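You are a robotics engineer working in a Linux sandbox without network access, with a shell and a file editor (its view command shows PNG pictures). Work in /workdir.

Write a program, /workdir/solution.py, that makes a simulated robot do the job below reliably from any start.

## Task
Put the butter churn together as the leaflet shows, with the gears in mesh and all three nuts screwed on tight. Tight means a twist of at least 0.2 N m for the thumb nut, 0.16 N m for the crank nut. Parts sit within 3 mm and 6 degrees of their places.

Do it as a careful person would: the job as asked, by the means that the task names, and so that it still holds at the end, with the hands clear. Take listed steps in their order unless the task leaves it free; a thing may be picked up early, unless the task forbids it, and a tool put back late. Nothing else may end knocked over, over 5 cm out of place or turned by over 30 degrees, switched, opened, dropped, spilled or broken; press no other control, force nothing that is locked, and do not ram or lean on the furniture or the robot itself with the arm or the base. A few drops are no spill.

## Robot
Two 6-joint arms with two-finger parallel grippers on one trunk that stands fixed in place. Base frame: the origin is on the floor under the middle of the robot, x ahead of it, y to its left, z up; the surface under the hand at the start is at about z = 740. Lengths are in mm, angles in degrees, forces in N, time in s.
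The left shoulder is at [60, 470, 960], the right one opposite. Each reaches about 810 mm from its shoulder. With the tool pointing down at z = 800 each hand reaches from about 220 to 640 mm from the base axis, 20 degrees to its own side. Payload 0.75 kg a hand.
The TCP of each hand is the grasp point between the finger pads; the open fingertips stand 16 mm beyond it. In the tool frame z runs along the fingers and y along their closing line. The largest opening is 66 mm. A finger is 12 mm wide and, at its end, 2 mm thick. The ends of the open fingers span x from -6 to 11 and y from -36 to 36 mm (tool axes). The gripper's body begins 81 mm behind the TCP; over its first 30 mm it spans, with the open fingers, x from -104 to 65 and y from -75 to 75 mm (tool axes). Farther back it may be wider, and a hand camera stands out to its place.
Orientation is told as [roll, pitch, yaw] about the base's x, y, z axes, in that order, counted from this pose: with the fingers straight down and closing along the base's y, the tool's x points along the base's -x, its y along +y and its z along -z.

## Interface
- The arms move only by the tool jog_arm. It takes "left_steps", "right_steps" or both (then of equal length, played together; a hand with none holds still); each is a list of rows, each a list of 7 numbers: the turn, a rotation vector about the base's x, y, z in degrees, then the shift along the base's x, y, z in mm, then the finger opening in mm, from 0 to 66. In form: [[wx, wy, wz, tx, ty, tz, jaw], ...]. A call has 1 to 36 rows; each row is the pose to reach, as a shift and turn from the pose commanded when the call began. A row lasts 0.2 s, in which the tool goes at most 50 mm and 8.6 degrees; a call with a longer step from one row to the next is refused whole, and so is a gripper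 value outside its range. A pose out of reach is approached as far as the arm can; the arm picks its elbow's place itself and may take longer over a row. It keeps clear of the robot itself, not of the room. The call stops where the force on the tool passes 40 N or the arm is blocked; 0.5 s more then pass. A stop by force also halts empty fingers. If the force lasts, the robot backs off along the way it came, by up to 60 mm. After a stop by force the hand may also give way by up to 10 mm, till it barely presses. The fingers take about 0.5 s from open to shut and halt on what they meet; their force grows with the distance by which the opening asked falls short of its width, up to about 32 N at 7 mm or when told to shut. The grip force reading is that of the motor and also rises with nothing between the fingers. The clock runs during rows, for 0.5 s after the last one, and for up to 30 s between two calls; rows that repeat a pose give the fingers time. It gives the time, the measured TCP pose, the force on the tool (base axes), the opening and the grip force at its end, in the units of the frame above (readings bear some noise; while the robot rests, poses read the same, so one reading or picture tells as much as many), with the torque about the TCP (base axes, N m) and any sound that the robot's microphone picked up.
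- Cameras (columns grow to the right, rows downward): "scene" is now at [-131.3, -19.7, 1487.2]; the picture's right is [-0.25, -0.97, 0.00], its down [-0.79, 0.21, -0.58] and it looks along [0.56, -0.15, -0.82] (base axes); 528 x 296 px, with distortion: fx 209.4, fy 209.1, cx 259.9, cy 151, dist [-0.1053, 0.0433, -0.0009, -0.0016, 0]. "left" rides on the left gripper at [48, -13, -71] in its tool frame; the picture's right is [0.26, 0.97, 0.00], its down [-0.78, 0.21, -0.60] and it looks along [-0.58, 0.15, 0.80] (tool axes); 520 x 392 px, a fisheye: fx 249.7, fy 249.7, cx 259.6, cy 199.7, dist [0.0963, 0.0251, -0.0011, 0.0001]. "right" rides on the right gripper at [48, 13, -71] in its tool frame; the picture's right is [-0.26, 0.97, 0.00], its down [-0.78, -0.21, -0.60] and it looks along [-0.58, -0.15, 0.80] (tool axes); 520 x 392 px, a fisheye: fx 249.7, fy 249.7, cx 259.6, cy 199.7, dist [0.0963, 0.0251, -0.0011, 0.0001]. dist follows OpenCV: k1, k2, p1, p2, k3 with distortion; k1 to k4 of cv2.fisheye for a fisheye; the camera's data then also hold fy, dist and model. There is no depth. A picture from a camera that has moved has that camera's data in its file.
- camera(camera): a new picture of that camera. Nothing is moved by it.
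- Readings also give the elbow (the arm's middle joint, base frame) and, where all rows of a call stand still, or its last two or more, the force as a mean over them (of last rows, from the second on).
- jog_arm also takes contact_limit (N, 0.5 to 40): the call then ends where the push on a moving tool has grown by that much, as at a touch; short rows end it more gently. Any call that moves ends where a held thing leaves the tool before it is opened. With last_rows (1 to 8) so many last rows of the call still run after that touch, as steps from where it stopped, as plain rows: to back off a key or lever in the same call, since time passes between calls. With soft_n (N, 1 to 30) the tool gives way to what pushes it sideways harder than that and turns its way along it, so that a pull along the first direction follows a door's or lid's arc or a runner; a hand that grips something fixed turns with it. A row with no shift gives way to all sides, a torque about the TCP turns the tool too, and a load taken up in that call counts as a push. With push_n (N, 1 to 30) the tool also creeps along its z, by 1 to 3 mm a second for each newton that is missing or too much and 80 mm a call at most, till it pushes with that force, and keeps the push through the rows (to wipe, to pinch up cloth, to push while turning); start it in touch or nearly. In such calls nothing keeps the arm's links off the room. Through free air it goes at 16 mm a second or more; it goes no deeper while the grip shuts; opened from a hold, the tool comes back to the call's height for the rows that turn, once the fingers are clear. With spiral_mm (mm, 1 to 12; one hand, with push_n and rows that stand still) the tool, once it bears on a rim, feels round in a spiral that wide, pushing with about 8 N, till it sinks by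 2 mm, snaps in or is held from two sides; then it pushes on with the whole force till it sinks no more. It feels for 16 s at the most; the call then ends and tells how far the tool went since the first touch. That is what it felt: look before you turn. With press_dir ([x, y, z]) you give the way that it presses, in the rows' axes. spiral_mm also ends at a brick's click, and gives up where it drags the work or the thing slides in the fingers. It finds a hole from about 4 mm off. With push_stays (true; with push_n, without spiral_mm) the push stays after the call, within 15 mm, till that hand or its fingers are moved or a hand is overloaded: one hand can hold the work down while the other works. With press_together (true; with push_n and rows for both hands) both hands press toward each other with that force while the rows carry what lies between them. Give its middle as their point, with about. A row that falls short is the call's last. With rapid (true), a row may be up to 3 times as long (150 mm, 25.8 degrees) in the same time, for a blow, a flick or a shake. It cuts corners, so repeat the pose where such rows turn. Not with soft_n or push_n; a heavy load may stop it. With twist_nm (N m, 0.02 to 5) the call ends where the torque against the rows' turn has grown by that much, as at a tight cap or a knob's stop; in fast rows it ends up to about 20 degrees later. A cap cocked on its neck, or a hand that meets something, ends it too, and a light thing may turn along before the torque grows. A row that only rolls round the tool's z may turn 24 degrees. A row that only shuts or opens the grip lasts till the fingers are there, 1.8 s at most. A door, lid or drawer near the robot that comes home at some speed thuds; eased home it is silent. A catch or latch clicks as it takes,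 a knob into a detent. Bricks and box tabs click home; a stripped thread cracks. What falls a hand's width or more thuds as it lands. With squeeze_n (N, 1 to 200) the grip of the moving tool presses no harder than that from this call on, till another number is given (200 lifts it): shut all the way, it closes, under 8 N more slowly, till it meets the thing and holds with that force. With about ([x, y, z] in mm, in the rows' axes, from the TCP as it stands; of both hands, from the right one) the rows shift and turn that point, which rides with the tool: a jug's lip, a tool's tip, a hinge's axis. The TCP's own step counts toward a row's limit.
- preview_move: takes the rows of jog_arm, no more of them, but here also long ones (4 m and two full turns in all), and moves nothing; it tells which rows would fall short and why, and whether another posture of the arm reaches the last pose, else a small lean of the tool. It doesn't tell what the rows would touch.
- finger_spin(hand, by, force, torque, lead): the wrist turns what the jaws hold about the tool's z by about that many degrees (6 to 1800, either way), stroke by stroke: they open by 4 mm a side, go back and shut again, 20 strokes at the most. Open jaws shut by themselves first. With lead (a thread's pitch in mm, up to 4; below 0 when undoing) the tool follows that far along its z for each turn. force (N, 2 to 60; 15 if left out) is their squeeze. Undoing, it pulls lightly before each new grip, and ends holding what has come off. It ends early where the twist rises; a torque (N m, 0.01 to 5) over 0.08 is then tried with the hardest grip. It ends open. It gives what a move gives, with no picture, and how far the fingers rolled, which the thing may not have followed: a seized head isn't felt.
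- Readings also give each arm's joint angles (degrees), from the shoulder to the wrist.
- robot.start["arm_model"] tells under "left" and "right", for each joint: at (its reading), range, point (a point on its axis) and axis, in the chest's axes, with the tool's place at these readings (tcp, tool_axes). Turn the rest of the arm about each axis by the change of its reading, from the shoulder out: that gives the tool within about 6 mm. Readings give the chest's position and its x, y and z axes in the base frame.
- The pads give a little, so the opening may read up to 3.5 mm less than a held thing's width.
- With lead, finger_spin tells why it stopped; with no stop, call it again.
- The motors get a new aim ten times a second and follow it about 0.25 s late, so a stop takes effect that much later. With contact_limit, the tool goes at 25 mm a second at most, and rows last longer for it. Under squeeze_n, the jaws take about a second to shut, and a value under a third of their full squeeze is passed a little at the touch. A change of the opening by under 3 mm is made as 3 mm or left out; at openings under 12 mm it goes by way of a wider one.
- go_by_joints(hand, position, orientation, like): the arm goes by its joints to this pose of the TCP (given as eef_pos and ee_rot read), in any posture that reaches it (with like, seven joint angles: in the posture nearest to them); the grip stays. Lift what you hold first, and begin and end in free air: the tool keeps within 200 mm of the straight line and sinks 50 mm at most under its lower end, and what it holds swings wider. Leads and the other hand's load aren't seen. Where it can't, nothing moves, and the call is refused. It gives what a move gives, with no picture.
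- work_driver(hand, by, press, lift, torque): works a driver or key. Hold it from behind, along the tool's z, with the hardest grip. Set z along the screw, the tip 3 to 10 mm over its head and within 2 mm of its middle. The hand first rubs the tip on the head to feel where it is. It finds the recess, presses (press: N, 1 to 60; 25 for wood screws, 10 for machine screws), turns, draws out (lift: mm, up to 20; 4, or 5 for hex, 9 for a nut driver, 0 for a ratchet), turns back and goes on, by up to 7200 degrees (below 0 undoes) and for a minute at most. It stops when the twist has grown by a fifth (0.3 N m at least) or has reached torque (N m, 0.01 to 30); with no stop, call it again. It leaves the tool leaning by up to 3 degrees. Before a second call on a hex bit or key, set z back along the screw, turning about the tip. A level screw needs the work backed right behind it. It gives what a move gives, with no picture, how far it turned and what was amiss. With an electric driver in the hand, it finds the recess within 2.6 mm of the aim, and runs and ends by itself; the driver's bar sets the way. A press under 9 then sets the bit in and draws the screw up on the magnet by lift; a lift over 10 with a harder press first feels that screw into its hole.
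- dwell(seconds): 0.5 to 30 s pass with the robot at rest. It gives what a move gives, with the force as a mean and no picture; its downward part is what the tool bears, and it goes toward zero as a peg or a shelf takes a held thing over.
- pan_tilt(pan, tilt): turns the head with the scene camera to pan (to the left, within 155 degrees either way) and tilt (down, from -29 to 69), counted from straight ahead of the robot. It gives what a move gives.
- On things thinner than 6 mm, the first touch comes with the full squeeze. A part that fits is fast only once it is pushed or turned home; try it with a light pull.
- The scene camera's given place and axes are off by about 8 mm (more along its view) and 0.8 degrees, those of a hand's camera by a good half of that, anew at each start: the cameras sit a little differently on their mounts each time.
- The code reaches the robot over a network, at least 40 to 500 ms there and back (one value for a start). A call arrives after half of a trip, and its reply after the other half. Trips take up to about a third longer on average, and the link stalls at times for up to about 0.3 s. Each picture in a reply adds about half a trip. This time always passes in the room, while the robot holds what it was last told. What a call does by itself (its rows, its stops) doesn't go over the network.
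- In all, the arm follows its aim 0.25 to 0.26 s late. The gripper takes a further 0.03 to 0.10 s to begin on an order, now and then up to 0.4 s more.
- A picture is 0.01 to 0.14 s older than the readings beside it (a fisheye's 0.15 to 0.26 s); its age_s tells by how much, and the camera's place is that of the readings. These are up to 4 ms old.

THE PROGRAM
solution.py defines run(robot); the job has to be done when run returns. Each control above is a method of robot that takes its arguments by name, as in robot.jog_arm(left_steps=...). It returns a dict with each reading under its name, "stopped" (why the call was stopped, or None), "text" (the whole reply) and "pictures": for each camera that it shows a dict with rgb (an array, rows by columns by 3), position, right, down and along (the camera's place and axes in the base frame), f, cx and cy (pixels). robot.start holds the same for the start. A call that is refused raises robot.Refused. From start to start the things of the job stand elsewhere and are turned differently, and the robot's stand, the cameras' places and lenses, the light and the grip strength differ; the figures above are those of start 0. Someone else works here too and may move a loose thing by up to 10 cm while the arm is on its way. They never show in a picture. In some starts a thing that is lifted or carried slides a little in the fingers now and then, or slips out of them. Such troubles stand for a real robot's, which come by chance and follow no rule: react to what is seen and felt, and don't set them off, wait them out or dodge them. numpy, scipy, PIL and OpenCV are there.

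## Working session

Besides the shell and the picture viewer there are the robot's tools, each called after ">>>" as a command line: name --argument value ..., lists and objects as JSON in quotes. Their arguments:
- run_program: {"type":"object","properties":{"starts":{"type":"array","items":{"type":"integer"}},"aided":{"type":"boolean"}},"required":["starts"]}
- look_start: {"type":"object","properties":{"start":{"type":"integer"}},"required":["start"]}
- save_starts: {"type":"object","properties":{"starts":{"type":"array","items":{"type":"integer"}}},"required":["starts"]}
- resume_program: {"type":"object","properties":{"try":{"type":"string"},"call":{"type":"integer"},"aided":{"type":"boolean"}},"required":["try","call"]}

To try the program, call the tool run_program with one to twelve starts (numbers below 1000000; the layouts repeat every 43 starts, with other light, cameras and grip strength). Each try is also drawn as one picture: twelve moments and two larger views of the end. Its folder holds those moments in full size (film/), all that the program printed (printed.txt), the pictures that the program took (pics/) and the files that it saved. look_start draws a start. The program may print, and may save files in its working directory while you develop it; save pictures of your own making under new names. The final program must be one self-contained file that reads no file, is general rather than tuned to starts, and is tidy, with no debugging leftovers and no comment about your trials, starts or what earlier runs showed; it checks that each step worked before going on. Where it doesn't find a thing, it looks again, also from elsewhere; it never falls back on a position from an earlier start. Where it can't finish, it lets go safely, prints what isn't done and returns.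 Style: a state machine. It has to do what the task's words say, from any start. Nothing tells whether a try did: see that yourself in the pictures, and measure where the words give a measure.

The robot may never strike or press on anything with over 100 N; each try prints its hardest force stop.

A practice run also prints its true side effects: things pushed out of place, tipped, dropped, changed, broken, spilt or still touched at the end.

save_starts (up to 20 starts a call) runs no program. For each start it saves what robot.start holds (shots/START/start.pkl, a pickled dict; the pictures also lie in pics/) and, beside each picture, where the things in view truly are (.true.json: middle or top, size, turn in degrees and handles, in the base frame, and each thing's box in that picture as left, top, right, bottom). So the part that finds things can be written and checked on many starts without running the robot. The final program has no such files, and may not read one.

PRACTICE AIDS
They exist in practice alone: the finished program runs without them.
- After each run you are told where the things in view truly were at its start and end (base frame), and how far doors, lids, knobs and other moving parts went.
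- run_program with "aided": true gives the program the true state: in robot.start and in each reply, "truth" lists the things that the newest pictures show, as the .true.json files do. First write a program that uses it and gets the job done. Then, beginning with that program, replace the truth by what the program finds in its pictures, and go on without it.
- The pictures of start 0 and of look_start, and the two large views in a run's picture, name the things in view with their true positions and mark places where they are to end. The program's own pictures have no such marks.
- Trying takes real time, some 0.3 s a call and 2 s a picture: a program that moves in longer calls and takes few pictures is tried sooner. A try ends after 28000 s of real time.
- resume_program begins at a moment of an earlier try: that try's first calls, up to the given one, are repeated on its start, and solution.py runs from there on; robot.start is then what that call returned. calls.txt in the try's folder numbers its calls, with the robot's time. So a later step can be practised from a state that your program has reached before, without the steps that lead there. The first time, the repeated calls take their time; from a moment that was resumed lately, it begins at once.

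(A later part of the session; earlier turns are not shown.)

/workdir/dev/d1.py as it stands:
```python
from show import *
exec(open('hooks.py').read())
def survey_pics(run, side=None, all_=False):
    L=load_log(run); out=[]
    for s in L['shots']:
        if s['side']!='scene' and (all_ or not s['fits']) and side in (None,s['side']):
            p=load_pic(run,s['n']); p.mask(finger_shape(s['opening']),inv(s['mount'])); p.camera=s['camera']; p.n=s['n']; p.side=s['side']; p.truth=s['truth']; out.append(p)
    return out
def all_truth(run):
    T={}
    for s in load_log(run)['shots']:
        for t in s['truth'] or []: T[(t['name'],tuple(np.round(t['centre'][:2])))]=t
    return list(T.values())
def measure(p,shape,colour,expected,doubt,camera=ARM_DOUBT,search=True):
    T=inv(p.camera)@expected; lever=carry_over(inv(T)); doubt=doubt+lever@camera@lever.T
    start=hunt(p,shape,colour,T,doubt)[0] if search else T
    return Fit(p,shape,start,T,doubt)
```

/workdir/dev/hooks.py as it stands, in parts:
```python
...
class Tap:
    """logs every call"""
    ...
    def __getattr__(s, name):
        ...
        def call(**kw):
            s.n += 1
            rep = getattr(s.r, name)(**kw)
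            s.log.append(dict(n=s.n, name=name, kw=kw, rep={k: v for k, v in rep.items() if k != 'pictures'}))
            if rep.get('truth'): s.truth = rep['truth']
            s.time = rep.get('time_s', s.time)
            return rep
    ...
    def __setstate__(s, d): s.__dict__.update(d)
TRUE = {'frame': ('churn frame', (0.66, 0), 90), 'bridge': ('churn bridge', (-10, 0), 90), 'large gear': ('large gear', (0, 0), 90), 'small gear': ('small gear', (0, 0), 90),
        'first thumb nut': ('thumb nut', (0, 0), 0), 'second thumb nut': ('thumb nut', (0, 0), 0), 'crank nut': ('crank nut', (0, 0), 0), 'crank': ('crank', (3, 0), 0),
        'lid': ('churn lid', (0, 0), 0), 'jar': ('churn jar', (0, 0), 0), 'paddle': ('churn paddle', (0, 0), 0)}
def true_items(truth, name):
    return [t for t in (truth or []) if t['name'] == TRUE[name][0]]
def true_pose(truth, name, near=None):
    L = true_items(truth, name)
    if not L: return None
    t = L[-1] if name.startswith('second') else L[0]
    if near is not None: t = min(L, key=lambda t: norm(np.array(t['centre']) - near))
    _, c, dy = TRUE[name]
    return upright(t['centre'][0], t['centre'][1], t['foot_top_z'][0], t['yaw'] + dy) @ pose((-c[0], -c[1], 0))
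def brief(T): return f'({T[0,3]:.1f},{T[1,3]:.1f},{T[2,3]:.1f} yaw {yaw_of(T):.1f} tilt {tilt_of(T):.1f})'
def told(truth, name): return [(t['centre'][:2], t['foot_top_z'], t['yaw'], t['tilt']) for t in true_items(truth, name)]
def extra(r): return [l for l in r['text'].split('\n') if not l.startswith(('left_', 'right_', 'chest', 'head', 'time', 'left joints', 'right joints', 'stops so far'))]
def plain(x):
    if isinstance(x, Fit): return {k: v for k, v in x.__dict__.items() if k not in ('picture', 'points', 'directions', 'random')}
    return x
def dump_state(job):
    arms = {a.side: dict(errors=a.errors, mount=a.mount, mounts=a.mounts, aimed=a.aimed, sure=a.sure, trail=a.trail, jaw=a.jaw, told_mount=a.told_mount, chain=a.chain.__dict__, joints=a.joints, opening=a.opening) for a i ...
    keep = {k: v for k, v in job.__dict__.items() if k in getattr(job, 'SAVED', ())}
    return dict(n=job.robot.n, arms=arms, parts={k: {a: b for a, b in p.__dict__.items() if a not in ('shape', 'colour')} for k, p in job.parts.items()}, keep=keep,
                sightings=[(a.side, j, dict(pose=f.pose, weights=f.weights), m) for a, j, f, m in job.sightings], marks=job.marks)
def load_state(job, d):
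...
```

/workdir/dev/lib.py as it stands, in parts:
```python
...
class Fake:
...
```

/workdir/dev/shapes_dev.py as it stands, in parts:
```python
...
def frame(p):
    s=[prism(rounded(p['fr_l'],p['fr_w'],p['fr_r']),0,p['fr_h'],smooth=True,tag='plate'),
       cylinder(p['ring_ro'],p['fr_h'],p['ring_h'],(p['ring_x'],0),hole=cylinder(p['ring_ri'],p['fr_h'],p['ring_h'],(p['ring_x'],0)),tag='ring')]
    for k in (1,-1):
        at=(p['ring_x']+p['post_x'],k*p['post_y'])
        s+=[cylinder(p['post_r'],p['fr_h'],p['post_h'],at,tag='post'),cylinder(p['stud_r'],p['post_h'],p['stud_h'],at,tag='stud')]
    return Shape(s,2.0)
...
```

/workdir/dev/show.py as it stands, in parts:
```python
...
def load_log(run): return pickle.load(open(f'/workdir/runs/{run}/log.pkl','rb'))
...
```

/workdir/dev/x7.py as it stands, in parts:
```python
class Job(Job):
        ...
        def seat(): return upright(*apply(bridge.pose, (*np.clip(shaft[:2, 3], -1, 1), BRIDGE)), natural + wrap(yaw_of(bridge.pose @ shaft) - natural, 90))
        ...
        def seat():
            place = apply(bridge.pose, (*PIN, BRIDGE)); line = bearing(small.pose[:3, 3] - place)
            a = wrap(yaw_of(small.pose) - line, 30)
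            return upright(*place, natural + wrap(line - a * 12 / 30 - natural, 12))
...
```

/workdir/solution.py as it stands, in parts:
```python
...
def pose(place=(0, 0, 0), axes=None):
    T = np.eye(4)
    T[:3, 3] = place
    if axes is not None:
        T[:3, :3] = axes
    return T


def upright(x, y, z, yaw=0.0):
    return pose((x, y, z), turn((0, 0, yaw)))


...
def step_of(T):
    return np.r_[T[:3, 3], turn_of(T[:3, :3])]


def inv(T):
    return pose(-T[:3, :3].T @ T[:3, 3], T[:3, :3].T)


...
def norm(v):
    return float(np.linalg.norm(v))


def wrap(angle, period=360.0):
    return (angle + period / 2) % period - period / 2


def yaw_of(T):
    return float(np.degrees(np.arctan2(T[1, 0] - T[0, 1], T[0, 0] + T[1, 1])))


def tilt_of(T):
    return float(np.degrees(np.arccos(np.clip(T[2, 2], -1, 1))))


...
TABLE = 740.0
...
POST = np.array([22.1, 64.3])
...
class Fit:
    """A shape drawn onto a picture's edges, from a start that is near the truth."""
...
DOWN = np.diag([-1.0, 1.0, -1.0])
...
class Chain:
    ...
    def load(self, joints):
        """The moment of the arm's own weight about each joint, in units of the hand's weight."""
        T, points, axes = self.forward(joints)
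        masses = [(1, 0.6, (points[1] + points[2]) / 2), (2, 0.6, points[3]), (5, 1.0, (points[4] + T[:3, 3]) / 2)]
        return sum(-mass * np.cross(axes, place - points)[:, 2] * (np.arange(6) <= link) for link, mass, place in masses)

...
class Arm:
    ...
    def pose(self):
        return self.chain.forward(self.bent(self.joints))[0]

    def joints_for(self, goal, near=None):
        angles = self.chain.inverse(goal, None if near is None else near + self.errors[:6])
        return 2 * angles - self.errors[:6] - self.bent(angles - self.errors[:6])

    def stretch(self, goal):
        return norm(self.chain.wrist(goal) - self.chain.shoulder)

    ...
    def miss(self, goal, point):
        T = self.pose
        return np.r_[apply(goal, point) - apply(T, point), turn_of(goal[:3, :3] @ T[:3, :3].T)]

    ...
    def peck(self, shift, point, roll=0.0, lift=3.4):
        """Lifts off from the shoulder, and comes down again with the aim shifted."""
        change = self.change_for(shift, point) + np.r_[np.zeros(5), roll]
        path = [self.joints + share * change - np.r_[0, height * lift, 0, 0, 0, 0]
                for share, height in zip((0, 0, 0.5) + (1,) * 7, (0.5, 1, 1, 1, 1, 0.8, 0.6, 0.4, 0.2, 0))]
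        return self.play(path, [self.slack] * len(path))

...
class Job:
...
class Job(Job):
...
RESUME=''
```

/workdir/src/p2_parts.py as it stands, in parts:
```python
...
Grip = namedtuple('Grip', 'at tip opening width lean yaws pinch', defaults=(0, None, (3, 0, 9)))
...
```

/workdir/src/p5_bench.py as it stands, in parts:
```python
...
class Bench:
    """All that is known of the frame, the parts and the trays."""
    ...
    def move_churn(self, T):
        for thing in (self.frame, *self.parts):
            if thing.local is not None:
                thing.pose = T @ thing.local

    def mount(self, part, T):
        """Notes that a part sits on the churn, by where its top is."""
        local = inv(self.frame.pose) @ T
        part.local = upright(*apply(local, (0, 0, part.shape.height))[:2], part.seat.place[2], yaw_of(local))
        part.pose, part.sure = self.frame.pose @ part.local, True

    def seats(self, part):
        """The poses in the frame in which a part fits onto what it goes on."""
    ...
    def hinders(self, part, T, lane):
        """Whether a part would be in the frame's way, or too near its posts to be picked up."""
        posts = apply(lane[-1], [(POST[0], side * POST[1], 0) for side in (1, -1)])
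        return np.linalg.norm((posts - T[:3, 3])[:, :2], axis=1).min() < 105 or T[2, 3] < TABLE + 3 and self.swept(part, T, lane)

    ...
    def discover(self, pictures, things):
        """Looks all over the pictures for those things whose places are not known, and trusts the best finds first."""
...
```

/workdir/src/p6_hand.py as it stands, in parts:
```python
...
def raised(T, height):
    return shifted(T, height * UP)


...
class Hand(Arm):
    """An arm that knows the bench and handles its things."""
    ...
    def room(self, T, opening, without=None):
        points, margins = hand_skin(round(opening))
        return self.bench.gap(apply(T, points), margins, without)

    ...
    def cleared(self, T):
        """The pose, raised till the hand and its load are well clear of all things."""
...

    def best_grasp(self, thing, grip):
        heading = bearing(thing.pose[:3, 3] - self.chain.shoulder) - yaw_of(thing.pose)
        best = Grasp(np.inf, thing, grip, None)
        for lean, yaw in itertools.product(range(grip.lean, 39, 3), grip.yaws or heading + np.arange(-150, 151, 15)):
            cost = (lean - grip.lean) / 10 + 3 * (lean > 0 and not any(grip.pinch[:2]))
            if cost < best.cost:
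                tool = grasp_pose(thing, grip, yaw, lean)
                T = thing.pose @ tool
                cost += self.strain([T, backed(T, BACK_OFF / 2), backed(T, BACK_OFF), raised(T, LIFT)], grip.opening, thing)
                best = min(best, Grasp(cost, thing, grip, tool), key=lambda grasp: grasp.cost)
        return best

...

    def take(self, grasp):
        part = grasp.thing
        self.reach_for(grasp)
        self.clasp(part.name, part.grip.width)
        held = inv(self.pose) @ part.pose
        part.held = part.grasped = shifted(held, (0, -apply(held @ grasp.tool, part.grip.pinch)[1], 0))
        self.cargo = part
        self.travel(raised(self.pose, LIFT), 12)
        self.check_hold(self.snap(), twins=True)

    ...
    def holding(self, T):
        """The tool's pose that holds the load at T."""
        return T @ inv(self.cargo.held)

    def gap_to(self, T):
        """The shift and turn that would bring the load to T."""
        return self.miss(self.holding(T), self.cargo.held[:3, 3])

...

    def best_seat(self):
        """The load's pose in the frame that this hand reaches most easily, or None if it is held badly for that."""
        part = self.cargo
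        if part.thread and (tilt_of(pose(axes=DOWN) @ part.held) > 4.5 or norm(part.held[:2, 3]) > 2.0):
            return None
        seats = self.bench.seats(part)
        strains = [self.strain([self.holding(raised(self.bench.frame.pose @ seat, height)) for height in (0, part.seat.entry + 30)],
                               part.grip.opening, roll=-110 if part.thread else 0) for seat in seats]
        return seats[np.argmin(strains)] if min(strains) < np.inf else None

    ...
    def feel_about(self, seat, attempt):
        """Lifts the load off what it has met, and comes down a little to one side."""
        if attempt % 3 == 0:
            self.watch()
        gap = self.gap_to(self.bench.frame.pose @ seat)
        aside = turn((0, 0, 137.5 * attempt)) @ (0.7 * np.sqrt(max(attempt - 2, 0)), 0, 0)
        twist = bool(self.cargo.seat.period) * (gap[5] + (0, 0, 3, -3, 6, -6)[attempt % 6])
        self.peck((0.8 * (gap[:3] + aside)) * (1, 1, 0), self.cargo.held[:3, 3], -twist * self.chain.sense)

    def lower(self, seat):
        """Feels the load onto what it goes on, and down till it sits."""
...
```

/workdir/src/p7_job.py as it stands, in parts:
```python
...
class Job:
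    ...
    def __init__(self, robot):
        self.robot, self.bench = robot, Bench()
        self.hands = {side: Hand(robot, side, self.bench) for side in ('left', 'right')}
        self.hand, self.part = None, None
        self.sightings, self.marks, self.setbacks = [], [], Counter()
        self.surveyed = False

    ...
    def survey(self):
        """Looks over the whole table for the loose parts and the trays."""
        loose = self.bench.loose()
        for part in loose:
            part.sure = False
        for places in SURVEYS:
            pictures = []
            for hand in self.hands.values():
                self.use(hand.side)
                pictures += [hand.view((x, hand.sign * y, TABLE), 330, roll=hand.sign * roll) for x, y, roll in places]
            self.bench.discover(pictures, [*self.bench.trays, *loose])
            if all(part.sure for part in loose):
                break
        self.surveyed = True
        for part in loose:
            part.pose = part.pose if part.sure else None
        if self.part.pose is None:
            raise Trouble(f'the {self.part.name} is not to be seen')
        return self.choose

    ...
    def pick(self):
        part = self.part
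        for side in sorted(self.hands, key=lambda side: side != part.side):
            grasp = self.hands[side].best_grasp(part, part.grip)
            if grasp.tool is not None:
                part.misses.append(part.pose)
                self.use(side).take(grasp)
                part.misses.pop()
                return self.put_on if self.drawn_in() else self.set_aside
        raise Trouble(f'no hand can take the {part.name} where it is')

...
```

```bash
cd /workdir; python3 - <<'E'
s=open('/workdir/src/p6_hand.py').read()
s=s.replace("""        twist = bool(self.cargo.seat.period) * (gap[5] + (0, 0, 3, -3, 6, -6)[attempt % 6])
        self.peck((0.8 * (gap[:3] + aside)) * (1, 1, 0), self.cargo.held[:3, 3], -twist * self.chain.sense)
""","""        period = self.cargo.seat.period
        twist = gap[5] + (0, 0, 3, -3, 6, -6)[attempt % 6] * (0.2 if period == 360 else 1) if period else 0
        self.peck(0.8 * (gap[:3] + aside) * (1, 1, 0), self.cargo.held[:3, 3], -twist * self.chain.sense)
""")
open('/workdir/src/p6_hand.py','w').write(s)
s=open('dev/lib.py').read().replace("p[1-6]*","p[1-9]*"); open('dev/lib.py','w').write(s)
s=open('dev/hooks.py').read()
s=s[:s.index('def plain(x)')]
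open('dev/hooks.py','w').write(s)
E
cat > dev/hooks2.py <<'E'
import sys
DEV = dict(tap=None, shots=[], states=[], quiet=0, job=None)
def N(): return DEV['tap'].n
def plain(f): return {k: v for k, v in f.__dict__.items() if k not in ('picture', 'points', 'directions', 'random', 'tags', 'belief', 'matched')}
def thing_state(t): return {a: b for a, b in t.__dict__.items() if a in ('pose', 'sure', 'misses', 'local', 'held', 'grasped', 'turned', 'done', 'extra') or a in getattr(t, 'SAVED', ())}
def things_of(job): return [job.bench.frame, *job.bench.trays, *job.bench.parts]
def dump_state(job):
    nm = lambda x: None if x is None else x.name
    hands = {s: {**{k: v for k, v in h.__dict__.items() if k not in ('robot', 'bench', 'reply', 'cargo', 'chain')}, 'cargo': nm(h.cargo), 'chain': h.chain.__dict__} for s, h in job.hands.items()}
    rest = {k: v for k, v in job.__dict__.items() if k not in ('robot', 'bench', 'hands', 'hand', 'part', 'sightings', 'setbacks')}
    return pickle.dumps(dict(hands=hands, things=[thing_state(t) for t in things_of(job)], hand=job.hand and job.hand.side, part=nm(job.part), rest=rest,
        setbacks={nm(k): v for k, v in job.setbacks.items()}, sightings=[(a.side, j, dict(pose=f.pose, weights=f.weights), m) for a, j, f, m in job.sightings]))
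def load_state(job, blob):
    d = pickle.loads(blob); named = lambda n: None if n is None else job.bench.named[n]
    for s, v in d['hands'].items():
        h = job.hands[s]; h.chain.__dict__.update(v.pop('chain')); h.cargo = named(v.pop('cargo')); h.__dict__.update(v)
    for t, v in zip(things_of(job), d['things']): t.__dict__.update(v)
    job.hand = d['hand'] and job.hands[d['hand']]; job.part = named(d['part']); job.__dict__.update(d['rest'])
    job.setbacks = Counter({named(k): v for k, v in d['setbacks'].items()}); job.sightings = []
    for side, j, f, m in d['sightings']:
        g = Fit.__new__(Fit); g.__dict__.update(f); job.sightings.append((job.hands[side], j, g, m))
def patch(cls, name):
    def deco(f):
        old = getattr(cls, name)
        new = functools.wraps(old)(lambda self, *a, **k: f(old, self, *a, **k)); setattr(cls, name, new)
    return deco
@patch(Arm, 'snap')
def _(old, self, *a, **k):
    p = old(self, *a, **k); p.n = N()
    p.shot = dict(n=N(), side=self.side, joints=self.joints, camera=p.camera, tool=p.tool, mount=self.mount, opening=self.opening, fits=[], truth=DEV['tap'].truth); DEV['shots'].append(p.shot)
    return p
@patch(Bench, 'discover')
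def _(old, self, pictures, things):
    DEV['quiet'] += 1; was = [t for t in things if not t.sure]
    try: old(self, pictures, things)
    finally: DEV['quiet'] -= 1
    if was: print(N(), 'discover', ' | '.join(f"{t.name} {np.round(t.pose[:3,3]).astype(int) if t.sure else '-'}{verr(t, t.pose, None) if t.sure else ''}" for t in was))
def all_truth_now():
    T = {}
    for s in DEV['shots']:
        names = {t['name'] for t in s['truth'] or []}
        for t in s['truth'] or []:
            if 'foot_top_z' in t and t['name'] in ('thumb nut', 'enamel tray'): T[(t['name'], tuple(np.round(np.array(t['centre'][:2]) / 5)))] = t
            elif 'foot_top_z' in t: T[t['name']] = t
    return list(T.values())
def verr(thing, T, truth):
    truth = truth if truth is not None else all_truth_now()
    if thing.name not in TRUE: return ''
    L = [t for t in true_items(truth, thing.name) if 'foot_top_z' in t]
    if not L: return ''
    U = true_pose(L, thing.name, T[:3, 3]); t = min(L, key=lambda t: norm(np.array(t['centre']) - T[:3, 3]))
    per = {'small gear': 90, 'large gear': 90, 'paddle': 90}.get(thing.name, 360)
    return f" err {np.round((T - U)[:3, 3], 1)}" + ('' if thing.round else f" {wrap(yaw_of(T) - yaw_of(U), per):.1f}") + (f" tilt {t['tilt']:.0f}" if t.get('tilt', 0) > 1.5 else '')
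@patch(Bench, 'measure')
def _(old, self, picture, thing, expected, *a, **k):
    f = old(self, picture, thing, expected, *a, **k)
    if not DEV['quiet'] and hasattr(picture, 'shot'):
        picture.shot['fits'].append((thing.name, expected, plain(f))); m = step_of(inv(expected) @ f.seen)
        print(f"  {picture.n} see {thing.name}{'*' if thing.held is not None else ''} {f.support:.2f}/{f.count}/{f.score:.2f}{'' if f.good else ' BAD'} by {np.round(m, 1)}{verr(thing, f.seen, picture.shot['truth'])}")
    return f
def seat_gap(h):
    s = DEV.get('seat')
    return np.round(h.gap_to(h.bench.frame.pose @ s), 1) if s is not None and h.cargo is not None else ''
for _n in ('dip', 'peck', 'slide'):
    @patch(Arm, _n)
    def _(old, self, *a, _n=_n, **k):
        r = old(self, *a, **k); print(f"  {N()} {_n} {np.round(a[0], 1) if _n != 'slide' else ''} gap {seat_gap(self)} F {np.round(self.force)} {[e[:70] for e in extra(r)]}"); return r
@patch(Arm, 'settle')
def _(old, self, goal, point=(0, 0, 0), *a, **k):
    n = N(); r = old(self, goal, point, *a, **k)
    if not r or N() - n > 3: print(f"  {N()} settle {N() - n} {'' if r else 'UNSETTLED'} {np.round(self.miss(goal, point), 1)}")
    return r
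@patch(Arm, 'roll')
def _(old, self, angle, *a, **k):
    z = self.pose[2, 3]; r = old(self, angle, *a, **k)
    if self.jaw == 0: print(f"  {N()} roll {angle:.0f} j5 {self.joints[5]:.0f} twist {self.twist:.3f} dz {self.pose[2, 3] - z:.2f} open {self.opening} {r['stopped'] or ''}"[:120])
    return r
@patch(Hand, 'clasp')
def _(old, self, name, width):
    try: old(self, name, width)
    finally: print(f"  {N()} clasp {name} {self.opening} ({width}) force {self.reply[self.side + '_grasp_force']}")
@patch(Hand, 'best_grasp')
def _(old, self, thing, grip):
    g = old(self, thing, grip)
    if g.tool is not None: T = thing.pose @ g.tool; print(f"  grasp {self.side} {thing.name} at {np.round(thing.pose[:3, 3])} cost {g.cost:.1f} lean {180 - tilt_of(g.tool):.0f} j5 {self.joints_for(T)[5]:.0f} room {self.room(T, grip.opening, thing):.1f} stretch {self.stretch(T):.0f}")
    return g
@patch(Hand, 'best_seat')
def _(old, self):
    s = DEV['seat'] = old(self); print('  seat', None if s is None else brief(s), 'held', np.round(step_of(pose(axes=DOWN) @ self.cargo.held), 1)); return s
@patch(Arm, 'account')
def _(old, self, reply, aim):
    e = [x for x in extra(reply) if x.strip() and any(w in x.lower() for w in ('sound', 'heard', 'thud', 'click', 'crack', 'left the', 'slip'))]
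    if reply['stopped'] or e: print(f"  {N()} !! {reply['stopped']} {e}"[:250])
    return old(self, reply, aim)
STATES = 'start choose locate survey draw_in aim find pick set_aside put_on resume screw inspect recover give_up let_go finish report'.split() + EXTRA_STATES
for _n in STATES:
    @patch(Job, _n)
    def _(old, self, _n=_n):
        if _n != 'choose':
            print(f"== {N()} {_n} {self.part.name if self.part else ''} t={DEV['tap'].time} real={time.time() - DEV['t0']:.0f}")
            DEV['states'].append((N(), _n, self.part and self.part.name, dump_state(self)))
            if STOP and STOP(self, _n): return None
        r = old(self)
        if _n == 'locate': print('  errors', [h.errors for h in self.hands.values()], 'marks', np.round(self.marks, 1).tolist(), [round(s[2].misfit) for s in self.sightings], told(DEV['shots'][-1]['truth'], 'frame'))
        return r
def run(robot):
    real = sys.stdout; sys.stdout = open('out.txt', 'w', buffering=1)
    tap = DEV['tap'] = Tap(robot); DEV['t0'] = time.time(); DEV['shots'] = []; DEV['states'] = []; job = None
    saved = pickle.loads(zlib.decompress(base64.b64decode(RESUME))) if RESUME else None
    try:
        if saved: tap.start = saved['start']
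        job = Job(tap)
        if saved:
            load_state(job, saved['blob']); tap.n = saved['n']; job.start = getattr(job, saved['state'])
            for h in job.hands.values(): h.reply = robot.start
        job.run()
    except Exception:
        traceback.print_exc(file=sys.stdout); traceback.print_exc(file=real, limit=-2)
    start = {**tap.start, 'pictures': {k: {**v, 'rgb': np.zeros((4, 4, 3), np.uint8)} for k, v in tap.start['pictures'].items()}}
    pickle.dump(dict(log=tap.log, shots=DEV['shots'], states=DEV['states'], start=start), open('log.pkl', 'wb'))
    sys.stdout.close(); sys.stdout = real
    lines = open('out.txt').read().split('\n')
    print('\n'.join(l[:110] for l in lines if l and not l.startswith((' ', '==')) and 'discover' not in l)[-900:], f'calls {tap.n} real {time.time() - DEV["t0"]:.0f}')
E
cat > dev/mk.py <<'E'
# usage: mk.py final | mk.py dev [stop-expression] [run:call[:state]]
import sys, glob, pickle, base64, zlib, numpy as np
s='\n\n'.join(open(f).read() for f in sorted(glob.glob('/workdir/src/p[1-9]*.py')))
if sys.argv[1]=='dev':
    res=''; stop=sys.argv[2] if len(sys.argv)>2 else ''
    if len(sys.argv)>3:
        run,n,*st=sys.argv[3].split(':'); L=pickle.load(open(f'/workdir/runs/{run}/log.pkl','rb'))
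        n,state,part,blob=[x for x in L['states'] if x[0]==int(n) and (not st or x[1]==st[0])][0]
        res=base64.b64encode(zlib.compress(pickle.dumps(dict(start=L['start'],n=n,state=state,blob=blob)))).decode(); print('resume',run,'at call',n,state,part)
    s+=f'\nEXTRA_STATES=[]\nRESUME={res!r}\nSTOP={"(lambda job, state: "+stop+")" if stop else None}\n'+open('/workdir/dev/hooks.py').read()+open('/workdir/dev/hooks2.py').read()
compile(s,'solution.py','exec'); open('/workdir/solution.py','w').write(s); print(len(s.split('\n')),'lines')
E
cd dev; python3 mk.py dev; python3 -m pyflakes ../solution.py 2>/dev/null | head; cat > d4.py <<'E'
from d1 import *
import sys,time
for run in sys.argv[1].split():
    T=all_truth(run); B=Bench(); L=load_log(run); m=[s for s in L['states']['gather']['marks']][0]
    B.move_churn(upright(m[0],m[1],TABLE,m[2])); B.frame.sure=True; t0=time.time()
    P=survey_pics(run); B.discover([P[k] for k in (0,1,3,5,6,8)],B.trays+B.parts); out=[]
    for x in B.trays+B.parts:
        if x.sure:
            tr=[np.array(t_['centre'][:2]) for t_ in T if 'tray' in t_['name'] and (t_['size'][0]>300)==(x is B.trays[1])] if x.name=='tray' else [true_pose([t_],x.name)[:2,3] for t_ in T if t_['name']==TRUE[x.name][0]]
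            out.append(f'{x.name} {min(norm(x.pose[:2,3]-y) for y in tr):.0f} z{x.pose[2,3]:.0f}')
        else: out.append('MISSING '+x.name)
    print(run,round(time.time()-t0),', '.join(out))
    st=L['start']; H={s:Hand(Fake(st),s,B) for s in ('left','right')}
    for s in H: H[s].errors=L['states']['gather']['arms'][s]['errors']
    lane=B.lane(); print([brief(x) for x in lane],[p.name for p in B.parts if p.sure and B.hinders(p,p.pose,lane)])
    for th,grip,side in [(B.frame,Grip(POST,75,46,11,32),'left'),(B.frame,Grip(POST*(1,-1),75,46,11,32),'right')]+[(p,p.grip,p.side) for p in B.parts if p.sure]:
        t=time.time(); h=H[side]; g=h.best_grasp(th,grip)
        if g.tool is None: print('  NONE',th.name); continue
        U=th.pose@g.tool; print(f"  {side} {th.name} cost {g.cost:.1f} lean {180 - tilt_of(g.tool):.0f} j5 {h.joints_for(U)[5]:.0f} room {h.room(U, grip.opening, th):.1f} stretch {h.stretch(U):.0f} t {time.time()-t:.1f}")
        if th is not B.frame: th.pose=None
        elif side=='right': B.move_churn(lane[-1])
E
export OMP_NUM_THREADS=1 OPENBLAS_NUM_THREADS=1; (python3 d4.py "024_start3 024_start7" > /tmp/a.txt 2>&1 & python3 d4.py "024_start15 024_start43" > /tmp/b.txt 2>&1; wait); cat /tmp/a.txt /tmp/b.txt
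```

```text
2033 lines
024_start3 103 MISSING tray, tray 5 z740, jar 6 z746, paddle 5 z746, lid 5 z746, bridge 5 z740, first thumb nut 6 z740, second thumb nut 5 z740, small gear 4 z740, large gear 7 z740, MISSING crank, crank nut 3 z740
Traceback (most recent call last):
  File "/workdir/dev/d4.py", line 13, in <module>
    st=L['start']; H={s:Hand(Fake(st),s,B) for s in ('left','right')}
                        ~~~~^^^^^^^^^^^^^^
  File "/workdir/src/p6_hand.py", line 32, in __init__
    super().__init__(robot, side)
    ~~~~~~~~~~~~~~~~^^^^^^^^^^^^^
  File "/workdir/src/p4_arm.py", line 78, in __init__
    self.take(start)
    ~~~~~~~~~^^^^^^^
  File "/workdir/src/p6_hand.py", line 132, in take
    part = grasp.thing
           ^^^^^^^^^^^
AttributeError: 'dict' object has no attribute 'thing'
024_start15 96 tray 23 z740, tray 20 z740, jar 24 z746, paddle 18 z746, lid 19 z746, bridge 9 z746, first thumb nut 6 z740, MISSING second thumb nut, MISSING small gear, large gear 11 z746, crank 11 z740, crank nut 10 z746
Traceback (most recent call last):
  File "/workdir/dev/d4.py", line 13, in <module>
    st=L['start']; H={s:Hand(Fake(st),s,B) for s in ('left','right')}
                        ~~~~^^^^^^^^^^^^^^
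  File "/workdir/src/p6_hand.py", line 32, in __init__
    super().__init__(robot, side)
    ~~~~~~~~~~~~~~~~^^^^^^^^^^^^^
  File "/workdir/src/p4_arm.py", line 78, in __init__
    self.take(start)
    ~~~~~~~~~^^^^^^^
  File "/workdir/src/p6_hand.py", line 132, in take
    part = grasp.thing
           ^^^^^^^^^^^
AttributeError: 'dict' object has no attribute 'thing'
```

```bash
cd /workdir; sed -i 's/    def take(self, grasp):/    def pick_up(self, grasp):/' src/p6_hand.py; sed -i 's/self.use(side).take(grasp)/self.use(side).pick_up(grasp)/' src/p7_job.py; cd dev; cat > d7.py <<'E'
from d1 import *
import sys,time
for run in sys.argv[1].split():
    T=all_truth(run); B=Bench(); L=load_log(run)
    B.move_churn(true_pose(T,'frame')); B.frame.sure=True
    for p in B.parts: p.pose=true_pose(T,p.name); p.sure=True
    for t in T:
        if 'tray' in t['name']: x=B.trays[t['size'][0]>300]; x.pose=upright(*t['centre'][:2],TABLE,t['yaw']+90); x.sure=True
    st=L['start']; H={s:Hand(Fake(st),s,B) for s in ('left','right')}
    for s in H: H[s].errors=L['states']['gather']['arms'][s]['errors']
    lane=B.lane(); print(run,[brief(x) for x in lane],[p.name for p in B.parts if p.sure and B.hinders(p,p.pose,lane)])
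    for th,grip,side in [(B.frame,Grip(POST,75,46,11,32),'left'),(B.frame,Grip(POST*(1,-1),75,46,11,32),'right')]+[(p,p.grip,p.side) for p in B.parts if p.sure]:
        t=time.time(); h=H[side]; g=h.best_grasp(th,grip)
        if g.tool is None: print('  NONE',th.name); continue
        U=th.pose@g.tool; out=f"  {side} {th.name} cost {g.cost:.1f} lean {180 - tilt_of(g.tool):.0f} j5 {h.joints_for(U)[5]:.0f} room {h.room(U, grip.opening, th):.1f} stretch {h.stretch(U):.0f} t {time.time()-t:.1f}"
        if th is not B.frame:
            h.cargo=th; th.held=inv(g.tool); s=h.best_seat()
            if s is None: out+=' NO SEAT'; s=B.seats(th)[0]
            else: U=h.holding(B.frame.pose@s); out+=f' | seat j5 {h.joints_for(U)[5]:.0f} room {h.room(U,grip.opening):.1f} stretch {h.stretch(U):.0f} clear +{(h.cleared(raised(U,th.seat.entry+24))-U)[2,3]:.0f}'
            th.held=None; h.cargo=None; B.mount(th,B.frame.pose@s)
        elif side=='right': B.move_churn(lane[-1])
        print(out)
E
python3 d7.py "024_start3 024_start15"
```

```text
024_start3 ['(465.5,90.0,740.0 yaw 0.0 tilt 0.0)', '(408.7,90.0,740.0 yaw 0.0 tilt 0.0)', '(351.8,90.0,740.0 yaw 0.0 tilt 0.0)', '(295.0,90.0,740.0 yaw 0.0 tilt 0.0)', '(295.0,41.7,740.0 yaw 0.0 tilt 0.0)', '(295.0,-6.7,740.0 yaw 0.0 tilt 0.0)', '(295.0,-55.0,740.0 yaw 0.0 tilt 0.0)'] []
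  left frame cost 0.3 lean 32 j5 21 room 7.8 stretch 474 t 0.2
  right frame cost 0.4 lean 35 j5 -7 room 30.0 stretch 577 t 0.0
  left jar cost 0.1 lean 20 j5 7 room 30.0 stretch 512 t 0.1 | seat j5 -3 room 7.0 stretch 508 clear +29
  left paddle cost 0.0 lean 20 j5 -1 room 30.0 stretch 430 t 0.1 | seat j5 -1 room 8.0 stretch 518 clear +106
  left lid cost 0.0 lean 10 j5 -1 room 20.7 stretch 503 t 0.1 | seat j5 -4 room 5.8 stretch 554 clear +77
  right bridge cost 1.0 lean 13 j5 41 room 15.3 stretch 572 t 0.0 | seat j5 75 room 11.4 stretch 465 clear +40
  right first thumb nut cost 3.5 lean 0 j5 -74 room 3.2 stretch 478 t 0.3 | seat j5 -91 room 7.7 stretch 457 clear +31
  right second thumb nut cost 0.0 lean 0 j5 1 room 12.9 stretch 542 t 0.1 | seat j5 -148 room 6.8 stretch 562 clear +31
  right small gear cost 1.5 lean 15 j5 1 room 9.8 stretch 577 t 0.0 | seat j5 62 room 7.3 stretch 468 clear +42
  right large gear cost 0.2 lean 0 j5 -14 room 13.4 stretch 560 t 0.2 | seat j5 18 room 7.1 stretch 484 clear +60
  right crank cost 2.7 lean 0 j5 -23 room 3.1 stretch 460 t 0.7 | seat j5 18 room 9.4 stretch 487 clear +31
  right crank nut cost 0.0 lean 0 j5 1 room 9.9 stretch 484 t 0.1 | seat j5 -161 room 6.3 stretch 489 clear +31
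024_start15 ['(465.5,-60.0,740.0 yaw 0.0 tilt 0.0)', '(408.7,-60.0,740.0 yaw 0.0 tilt 0.0)', '(351.8,-60.0,740.0 yaw 0.0 tilt 0.0)', '(295.0,-60.0,740.0 yaw 0.0 tilt 0.0)', '(295.0,-55.0,740.0 yaw 0.0 tilt 0.0)'] []
  left frame cost 0.2 lean 32 j5 -11 room 10.1 stretch 566 t 0.0
  right frame cost 0.2 lean 32 j5 -13 room 30.0 stretch 490 t 0.1
  left jar cost 0.1 lean 20 j5 4 room 30.0 stretch 534 t 0.1 | seat j5 -2 room 7.9 stretch 509 clear +29
  left paddle cost 0.0 lean 20 j5 -2 room 30.0 stretch 455 t 0.1 | seat j5 -3 room 8.0 stretch 518 clear +106
  left lid cost 0.0 lean 10 j5 -2 room 20.7 stretch 506 t 0.1 | seat j5 -5 room 5.8 stretch 554 clear +77
  right bridge cost 0.4 lean 10 j5 26 room 19.6 stretch 508 t 0.0 | seat j5 72 room 11.4 stretch 469 clear +40
  right first thumb nut cost 6.4 lean 6 j5 49 room 9.9 stretch 572 t 0.5 NO SEAT
  right second thumb nut cost 0.0 lean 0 j5 1 room 8.8 stretch 414 t 0.1 | seat j5 -146 room 5.9 stretch 562 clear +31
  right small gear cost 0.0 lean 0 j5 1 room 7.8 stretch 436 t 0.1 | seat j5 74 room 7.7 stretch 500 clear +42
  right large gear cost 0.0 lean 0 j5 1 room 17.3 stretch 467 t 0.1 | seat j5 22 room 9.0 stretch 483 clear +60
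  right crank cost 0.0 lean 0 j5 -2 room 30.0 stretch 276 t 0.0 | seat j5 -6 room 7.0 stretch 487 clear +31
  right crank nut cost 0.0 lean 0 j5 1 room 13.7 stretch 441 t 0.1 | seat j5 -60 room 8.6 stretch 489 clear +31
```

```bash
cd /workdir/dev; python3 mk.py dev
```

```text
2033 lines
```

>>> run_program --starts '[0,1,2,3,12,15]' --aided true

```text
start 0: the program ran to its end; ended at 271 s after 81 calls; force stops 0; side effects: none; picture: runs/025_start0/film.png
truly, at the start (base frame, mm): churn frame middle [523.0, -60.0, 814.0], turned -90.0 degrees; churn jar middle [591.0, 101.0, 796.0], turned -90.0 degrees; churn paddle middle [589.0, 348.0, 817.0], turned -90.0 degrees; churn lid middle [589.0, 234.0, 759.0], turned -90.0 degrees; churn bridge middle [578.0, -280.0, 768.0], turned -90.0 degrees; small gear middle [538.0, -212.0, 754.0], turned -90.0 degrees; large gear middle [456.0, -228.0, 760.0], turned -90.0 degrees; crank middle [263.0, -429.0, 757.0], turned 99.0 degrees; thumb nut middle [593.0, -408.0, 753.0], turned -90.0 degrees; thumb nut middle [547.0, -394.0, 753.0], turned 178.0 degrees; crank nut middle [445.0, -313.0, 755.0], turned 26.0 degrees; enamel tray middle [518.0, -310.0, 747.0], turned -90.0 degrees; enamel tray middle [589.0, 220.0, 750.0], turned -90.0 degrees; butter churn leaflet middle [748.0, -60.0, 873.0], turned -90.0 degrees
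truly, at the end (base frame, mm): churn frame middle [523.0, -60.0, 814.0], turned -90.0 degrees; churn jar middle [591.0, 101.0, 796.0], turned -90.0 degrees; churn paddle middle [589.0, 348.0, 817.0], turned -90.0 degrees; churn lid middle [589.0, 234.0, 759.0], turned -90.0 degrees; churn bridge middle [578.0, -280.0, 768.0], turned -90.0 degrees; small gear middle [538.0, -212.0, 754.0], turned -90.0 degrees; large gear middle [456.0, -228.0, 760.0], turned -90.0 degrees; crank middle [263.0, -429.0, 757.0], turned 99.0 degrees; thumb nut middle [593.0, -408.0, 753.0], turned -90.0 degrees; thumb nut middle [547.0, -394.0, 753.0], turned 178.0 degrees; crank nut middle [445.0, -313.0, 755.0], turned 26.0 degrees; enamel tray middle [518.0, -310.0, 747.0], turned -90.0 degrees; coffee jug middle [627.0, 600.0, 975.0], turned 0.0 degrees; enamel tray middle [589.0, 220.0, 750.0], turned -90.0 degrees; radio tuning knob middle [749.0, 541.0, 956.0], turned to 0.0 degrees (shut 0.0, open 270.0)
truly, parts that move: radio tuning knob turns from 0 (shut) to 270 (open) degrees: 0 at the start, 0 to 0 on the way, 0 at the end
locate: the left hand cannot reach [485.  23. 944.]
locate: the left hand cannot reach [488.  20. 944.]
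locate: the left hand cannot reach [486.  21. 944.]
locate: the left hand cannot reach [487.  20. 943.]
locate: the left hand cannot reach [488.  20. 943.]
locate: the left hand cannot reach [488.  21. 943.]
locate: the left hand cannot reach [487.  21. 943.]
Not in place: jar, paddle, lid, bridge, first thumb nut, second thumb nut, small gear, large gear, crank, cran calls 81 real 379

start 1: the program ran to its end; ended at 410 s after 142 calls; force stops 0; side effects: none; picture: runs/025_start1/film.png
truly, at the start (base frame, mm): churn frame middle [523.0, 40.0, 814.0], turned -90.0 degrees; churn jar middle [574.0, 249.0, 796.0], turned -93.0 degrees; churn paddle middle [542.0, 495.0, 817.0], turned -16.0 degrees; churn lid middle [579.0, 382.0, 759.0], turned -93.0 degrees; churn bridge middle [578.0, -180.0, 768.0], turned -90.0 degrees; small gear middle [538.0, -112.0, 754.0], turned -90.0 degrees; large gear middle [456.0, -128.0, 760.0], turned -90.0 degrees; crank middle [295.0, -279.0, 757.0], turned -155.0 degrees; thumb nut middle [619.0, -298.0, 753.0], turned 31.0 degrees; thumb nut middle [569.0, -300.0, 753.0], turned -85.0 degrees; crank nut middle [501.0, -221.0, 755.0], turned -45.0 degrees; tablet dish middle [490.0, 895.0, 910.0], turned 180.0 degrees; coffee jug middle [627.0, 700.0, 975.0], turned 0.0 degrees; enamel tray middle [518.0, -210.0, 747.0], turned -90.0 degrees; right buffet top drawer middle [575.0, 900.0, 776.0], slid to 0.0 (shut 0.0, open 290.0); radio volume knob middle [749.0, 688.0, 956.0], turned to 0.0 degrees (shut 0.0, open 270.0)
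truly, at the end (base frame, mm): churn frame middle [523.0, 40.0, 814.0], turned -90.0 degrees; churn jar middle [574.0, 249.0, 796.0], turned -93.0 degrees; churn paddle middle [542.0, 495.0, 817.0], turned -16.0 degrees; churn lid middle [579.0, 382.0, 759.0], turned -93.0 degrees; churn bridge middle [578.0, -180.0, 768.0], turned -90.0 degrees; small gear middle [538.0, -112.0, 754.0], turned -90.0 degrees; large gear middle [456.0, -128.0, 760.0], turned -90.0 degrees; crank middle [295.0, -279.0, 757.0], turned -155.0 degrees; thumb nut middle [619.0, -298.0, 753.0], turned 31.0 degrees; thumb nut middle [569.0, -300.0, 753.0], turned -85.0 degrees; crank nut middle [501.0, -221.0, 755.0], turned -45.0 degrees; enamel tray middle [578.0, 368.0, 750.0], turned -93.0 degrees; enamel tray middle [518.0, -210.0, 747.0], turned -90.0 degrees; coffee jug middle [627.0, 700.0, 975.0], turned 0.0 degrees
truly, parts that move: right buffet top drawer slides from 0 (shut) to 290 (open) mm: 0 at the start, 0 to 0 on the way, 0 at the end; radio volume knob turns from 0 (shut) to 270 (open) degrees: 0 at the start, 0 to 0 on the way, 0 at the end
locate: the right hand cannot reach [461.   9. 943.]
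locate: the right hand cannot reach [462.   8. 943.]
locate: the right hand cannot reach [461.   9. 943.]
locate: the right hand cannot reach [461.   8. 943.]
locate: the right hand cannot reach [463.   9. 943.]
locate: the right hand cannot reach [461.   8. 941.]
locate: the right hand cannot reach [462.   9. 941.]
Not in place: jar, paddle, lid, bridge, first thumb nut, second thumb nut, small gear, large gear, crank, cran calls 142 real 474

start 2: the program ran to its end; ended at 430 s after 142 calls; force stops 0; side effects: none; picture: runs/025_start2/film.png
truly, at the start (base frame, mm): churn frame middle [523.0, 40.0, 814.0], turned -90.0 degrees; churn jar middle [591.0, 201.0, 796.0], turned -90.0 degrees; churn paddle middle [589.0, 448.0, 817.0], turned -90.0 degrees; churn lid middle [589.0, 334.0, 759.0], turned -90.0 degrees; churn bridge middle [578.0, -180.0, 768.0], turned -90.0 degrees; small gear middle [538.0, -112.0, 754.0], turned -90.0 degrees; large gear middle [456.0, -128.0, 760.0], turned -90.0 degrees; crank middle [421.0, -377.0, 757.0], turned 158.0 degrees; thumb nut middle [679.0, -383.0, 754.0], turned -98.0 degrees; thumb nut middle [505.0, -310.0, 753.0], turned -2.0 degrees; crank nut middle [498.0, -230.0, 755.0], turned -90.0 degrees; coffee jug middle [627.0, 700.0, 975.0], turned 0.0 degrees; tablet dish middle [490.0, 895.0, 910.0], turned 180.0 degrees; enamel tray middle [517.0, -210.0, 747.0], turned -90.0 degrees; radio volume knob middle [749.0, 688.0, 956.0], turned to 0.0 degrees (shut 0.0, open 270.0); radio tuning knob middle [749.0, 641.0, 956.0], turned to 0.0 degrees (shut 0.0, open 270.0)
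truly, at the end (base frame, mm): churn frame middle [523.0, 40.0, 814.0], turned -90.0 degrees; churn jar middle [591.0, 201.0, 796.0], turned -90.0 degrees; churn paddle middle [589.0, 448.0, 817.0], turned -90.0 degrees; churn lid middle [589.0, 334.0, 759.0], turned -90.0 degrees; churn bridge middle [578.0, -180.0, 768.0], turned -90.0 degrees; small gear middle [538.0, -112.0, 754.0], turned -90.0 degrees; large gear middle [456.0, -128.0, 760.0], turned -90.0 degrees; crank middle [421.0, -377.0, 757.0], turned 158.0 degrees; thumb nut middle [679.0, -383.0, 754.0], turned -98.0 degrees; thumb nut middle [505.0, -310.0, 753.0], turned -2.0 degrees; crank nut middle [498.0, -230.0, 755.0], turned -90.0 degrees; enamel tray middle [517.0, -210.0, 747.0], turned -90.0 degrees; enamel tray middle [589.0, 320.0, 750.0], turned -90.0 degrees; coffee jug middle [627.0, 700.0, 975.0], turned 0.0 degrees
truly, parts that move: radio volume knob turns from 0 (shut) to 270 (open) degrees: 0 at the start, 0 to 0 on the way, 0 at the end; radio tuning knob turns from 0 (shut) to 270 (open) degrees: 0 at the start, 0 to 0 on the way, 0 at the end
locate: the right hand cannot reach [455.   6. 944.]
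locate: the right hand cannot reach [456.   7. 944.]
locate: the right hand cannot reach [455.   6. 944.]
locate: the right hand cannot reach [457.   7. 944.]
locate: the right hand cannot reach [456.   7. 944.]
locate: the right hand cannot reach [456.   6. 944.]
locate: the right hand cannot reach [456.   7. 944.]
Not in place: jar, paddle, lid, bridge, first thumb nut, second thumb nut, small gear, large gear, crank, cran calls 142 real 479

start 3: the program ran to its end; ended at 392 s after 142 calls; force stops 0; side effects: none; picture: runs/025_start3/film.png
truly, at the start (base frame, mm): churn frame middle [523.0, 90.0, 814.0], turned -90.0 degrees; churn jar middle [591.0, 251.0, 796.0], turned -90.0 degrees; churn paddle middle [544.0, 533.0, 817.0], turned -136.0 degrees; churn lid middle [589.0, 384.0, 759.0], turned -90.0 degrees; churn bridge middle [578.0, -130.0, 768.0], turned -90.0 degrees; small gear middle [538.0, -62.0, 754.0], turned -90.0 degrees; large gear middle [456.0, -78.0, 760.0], turned -90.0 degrees; crank middle [433.0, -208.0, 763.0], turned -90.0 degrees; thumb nut middle [510.0, -310.0, 747.0], turned 169.0 degrees; thumb nut middle [551.0, -240.0, 753.0], turned -176.0 degrees; crank nut middle [492.0, -252.0, 755.0], turned 68.0 degrees; enamel tray middle [518.0, -160.0, 747.0], turned -90.0 degrees
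truly, at the end (base frame, mm): churn frame middle [523.0, 90.0, 814.0], turned -90.0 degrees; churn jar middle [591.0, 251.0, 796.0], turned -90.0 degrees; churn paddle middle [544.0, 533.0, 817.0], turned -136.0 degrees; churn lid middle [589.0, 384.0, 759.0], turned -90.0 degrees; churn bridge middle [578.0, -130.0, 768.0], turned -90.0 degrees; small gear middle [538.0, -62.0, 754.0], turned -90.0 degrees; large gear middle [456.0, -78.0, 760.0], turned -90.0 degrees; crank middle [433.0, -208.0, 763.0], turned -90.0 degrees; thumb nut middle [510.0, -310.0, 747.0], turned 169.0 degrees; thumb nut middle [551.0, -240.0, 753.0], turned -176.0 degrees; crank nut middle [492.0, -252.0, 755.0], turned 68.0 degrees; enamel tray middle [589.0, 370.0, 750.0], turned -90.0 degrees; enamel tray middle [518.0, -160.0, 747.0], turned -90.0 degrees
locate: the right hand cannot reach [454.  42. 935.]
locate: the right hand cannot reach [454.  40. 935.]
locate: the right hand cannot reach [454.  41. 935.]
locate: the right hand cannot reach [454.  41. 935.]
locate: the right hand cannot reach [453.  40. 935.]
locate: the right hand cannot reach [452.  40. 935.]
locate: the right hand cannot reach [453.  40. 935.]
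Not in place: jar, paddle, lid, bridge, first thumb nut, second thumb nut, small gear, large gear, crank, cran calls 142 real 453

start 12: the program ran to its end; ended at 286 s after 81 calls; force stops 0; side effects: none; picture: runs/025_start12/film.png
truly, at the start (base frame, mm): churn frame middle [523.0, -60.0, 814.0], turned -90.0 degrees; churn jar middle [591.0, 101.0, 796.0], turned -90.0 degrees; churn paddle middle [556.0, 384.0, 817.0], turned -63.0 degrees; churn lid middle [589.0, 234.0, 759.0], turned -90.0 degrees; churn bridge middle [578.0, -280.0, 768.0], turned -90.0 degrees; small gear middle [538.0, -212.0, 754.0], turned -90.0 degrees; large gear middle [456.0, -228.0, 760.0], turned -90.0 degrees; crank middle [320.0, -415.0, 757.0], turned -65.0 degrees; thumb nut middle [613.0, -408.0, 753.0], turned -22.0 degrees; thumb nut middle [467.0, -419.0, 753.0], turned -5.0 degrees; crank nut middle [459.0, -374.0, 755.0], turned -83.0 degrees; enamel tray middle [518.0, -310.0, 747.0], turned -90.0 degrees; enamel tray middle [589.0, 220.0, 750.0], turned -90.0 degrees; butter churn leaflet middle [750.0, -61.0, 873.0], turned -90.0 degrees
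truly, at the end (base frame, mm): churn frame middle [523.0, -60.0, 814.0], turned -90.0 degrees; churn jar middle [591.0, 101.0, 796.0], turned -90.0 degrees; churn paddle middle [556.0, 384.0, 817.0], turned -63.0 degrees; churn lid middle [589.0, 234.0, 759.0], turned -90.0 degrees; churn bridge middle [578.0, -280.0, 768.0], turned -90.0 degrees; small gear middle [538.0, -212.0, 754.0], turned -90.0 degrees; large gear middle [456.0, -228.0, 760.0], turned -90.0 degrees; crank middle [320.0, -415.0, 757.0], turned -65.0 degrees; thumb nut middle [613.0, -408.0, 753.0], turned -22.0 degrees; thumb nut middle [467.0, -419.0, 753.0], turned -5.0 degrees; crank nut middle [459.0, -374.0, 755.0], turned -83.0 degrees; enamel tray middle [518.0, -310.0, 747.0], turned -90.0 degrees; coffee jug middle [627.0, 600.0, 975.0], turned 0.0 degrees; enamel tray middle [589.0, 220.0, 750.0], turned -90.0 degrees
truly, parts that move: radio tuning knob turns from 0 (shut) to 270 (open) degrees: 0 at the start, 0 to 0 on the way, 0 at the end
locate: the left hand cannot reach [487.  13. 941.]
locate: the left hand cannot reach [487.  13. 941.]
locate: the left hand cannot reach [487.  13. 941.]
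locate: the left hand cannot reach [487.  12. 941.]
locate: the left hand cannot reach [488.  12. 941.]
locate: the left hand cannot reach [487.  13. 941.]
locate: the left hand cannot reach [487.  12. 941.]
Not in place: jar, paddle, lid, bridge, first thumb nut, second thumb nut, small gear, large gear, crank, cran calls 81 real 389

start 15: the program ran to its end; ended at 263 s after 81 calls; force stops 0; side effects: none; picture: runs/025_start15/film.png
truly, at the start (base frame, mm): churn frame middle [523.0, -60.0, 814.0], turned -90.0 degrees; churn jar middle [562.0, 147.0, 796.0], turned -92.0 degrees; churn paddle middle [568.0, 394.0, 817.0], turned -92.0 degrees; churn lid middle [564.0, 280.0, 759.0], turned -92.0 degrees; churn bridge middle [578.0, -280.0, 768.0], turned -90.0 degrees; small gear middle [455.0, -292.0, 754.0], turned 158.0 degrees; large gear middle [456.0, -228.0, 760.0], turned -90.0 degrees; crank middle [294.0, -324.0, 757.0], turned 64.0 degrees; thumb nut middle [647.0, -459.0, 747.0], turned 2.0 degrees; thumb nut middle [456.0, -350.0, 753.0], turned -171.0 degrees; crank nut middle [494.0, -395.0, 755.0], turned -74.0 degrees; enamel tray middle [518.0, -310.0, 747.0], turned -90.0 degrees; enamel tray middle [564.0, 266.0, 750.0], turned -92.0 degrees
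truly, at the end (base frame, mm): churn frame middle [523.0, -60.0, 814.0], turned -90.0 degrees; churn jar middle [562.0, 147.0, 796.0], turned -92.0 degrees; churn paddle middle [568.0, 394.0, 817.0], turned -92.0 degrees; churn lid middle [564.0, 280.0, 759.0], turned -92.0 degrees; churn bridge middle [578.0, -280.0, 768.0], turned -90.0 degrees; small gear middle [455.0, -292.0, 754.0], turned 158.0 degrees; large gear middle [456.0, -228.0, 760.0], turned -90.0 degrees; crank middle [294.0, -324.0, 757.0], turned 64.0 degrees; thumb nut middle [647.0, -459.0, 747.0], turned 2.0 degrees; thumb nut middle [456.0, -350.0, 753.0], turned -171.0 degrees; crank nut middle [494.0, -395.0, 755.0], turned -74.0 degrees; enamel tray middle [518.0, -310.0, 747.0], turned -90.0 degrees; coffee jug middle [627.0, 600.0, 975.0], turned 0.0 degrees; enamel tray middle [564.0, 266.0, 750.0], turned -92.0 degrees; tablet dish middle [490.0, 795.0, 910.0], turned 180.0 degrees; radio tuning knob middle [749.0, 541.0, 956.0], turned to 0.0 degrees (shut 0.0, open 270.0)
truly, parts that move: radio tuning knob turns from 0 (shut) to 270 (open) degrees: 0 at the start, 0 to 0 on the way, 0 at the end
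locate: the left hand cannot reach [477.  -2. 941.]
locate: the left hand cannot reach [474.   2. 941.]
locate: the left hand cannot reach [473.   5. 943.]
locate: the left hand cannot reach [473.   5. 944.]
locate: the left hand cannot reach [473.   2. 941.]
locate: the left hand cannot reach [477.  -0. 941.]
locate: the left hand cannot reach [477.  -1. 941.]
Not in place: jar, paddle, lid, bridge, first thumb nut, second thumb nut, small gear, large gear, crank, cran calls 81 real 366
```

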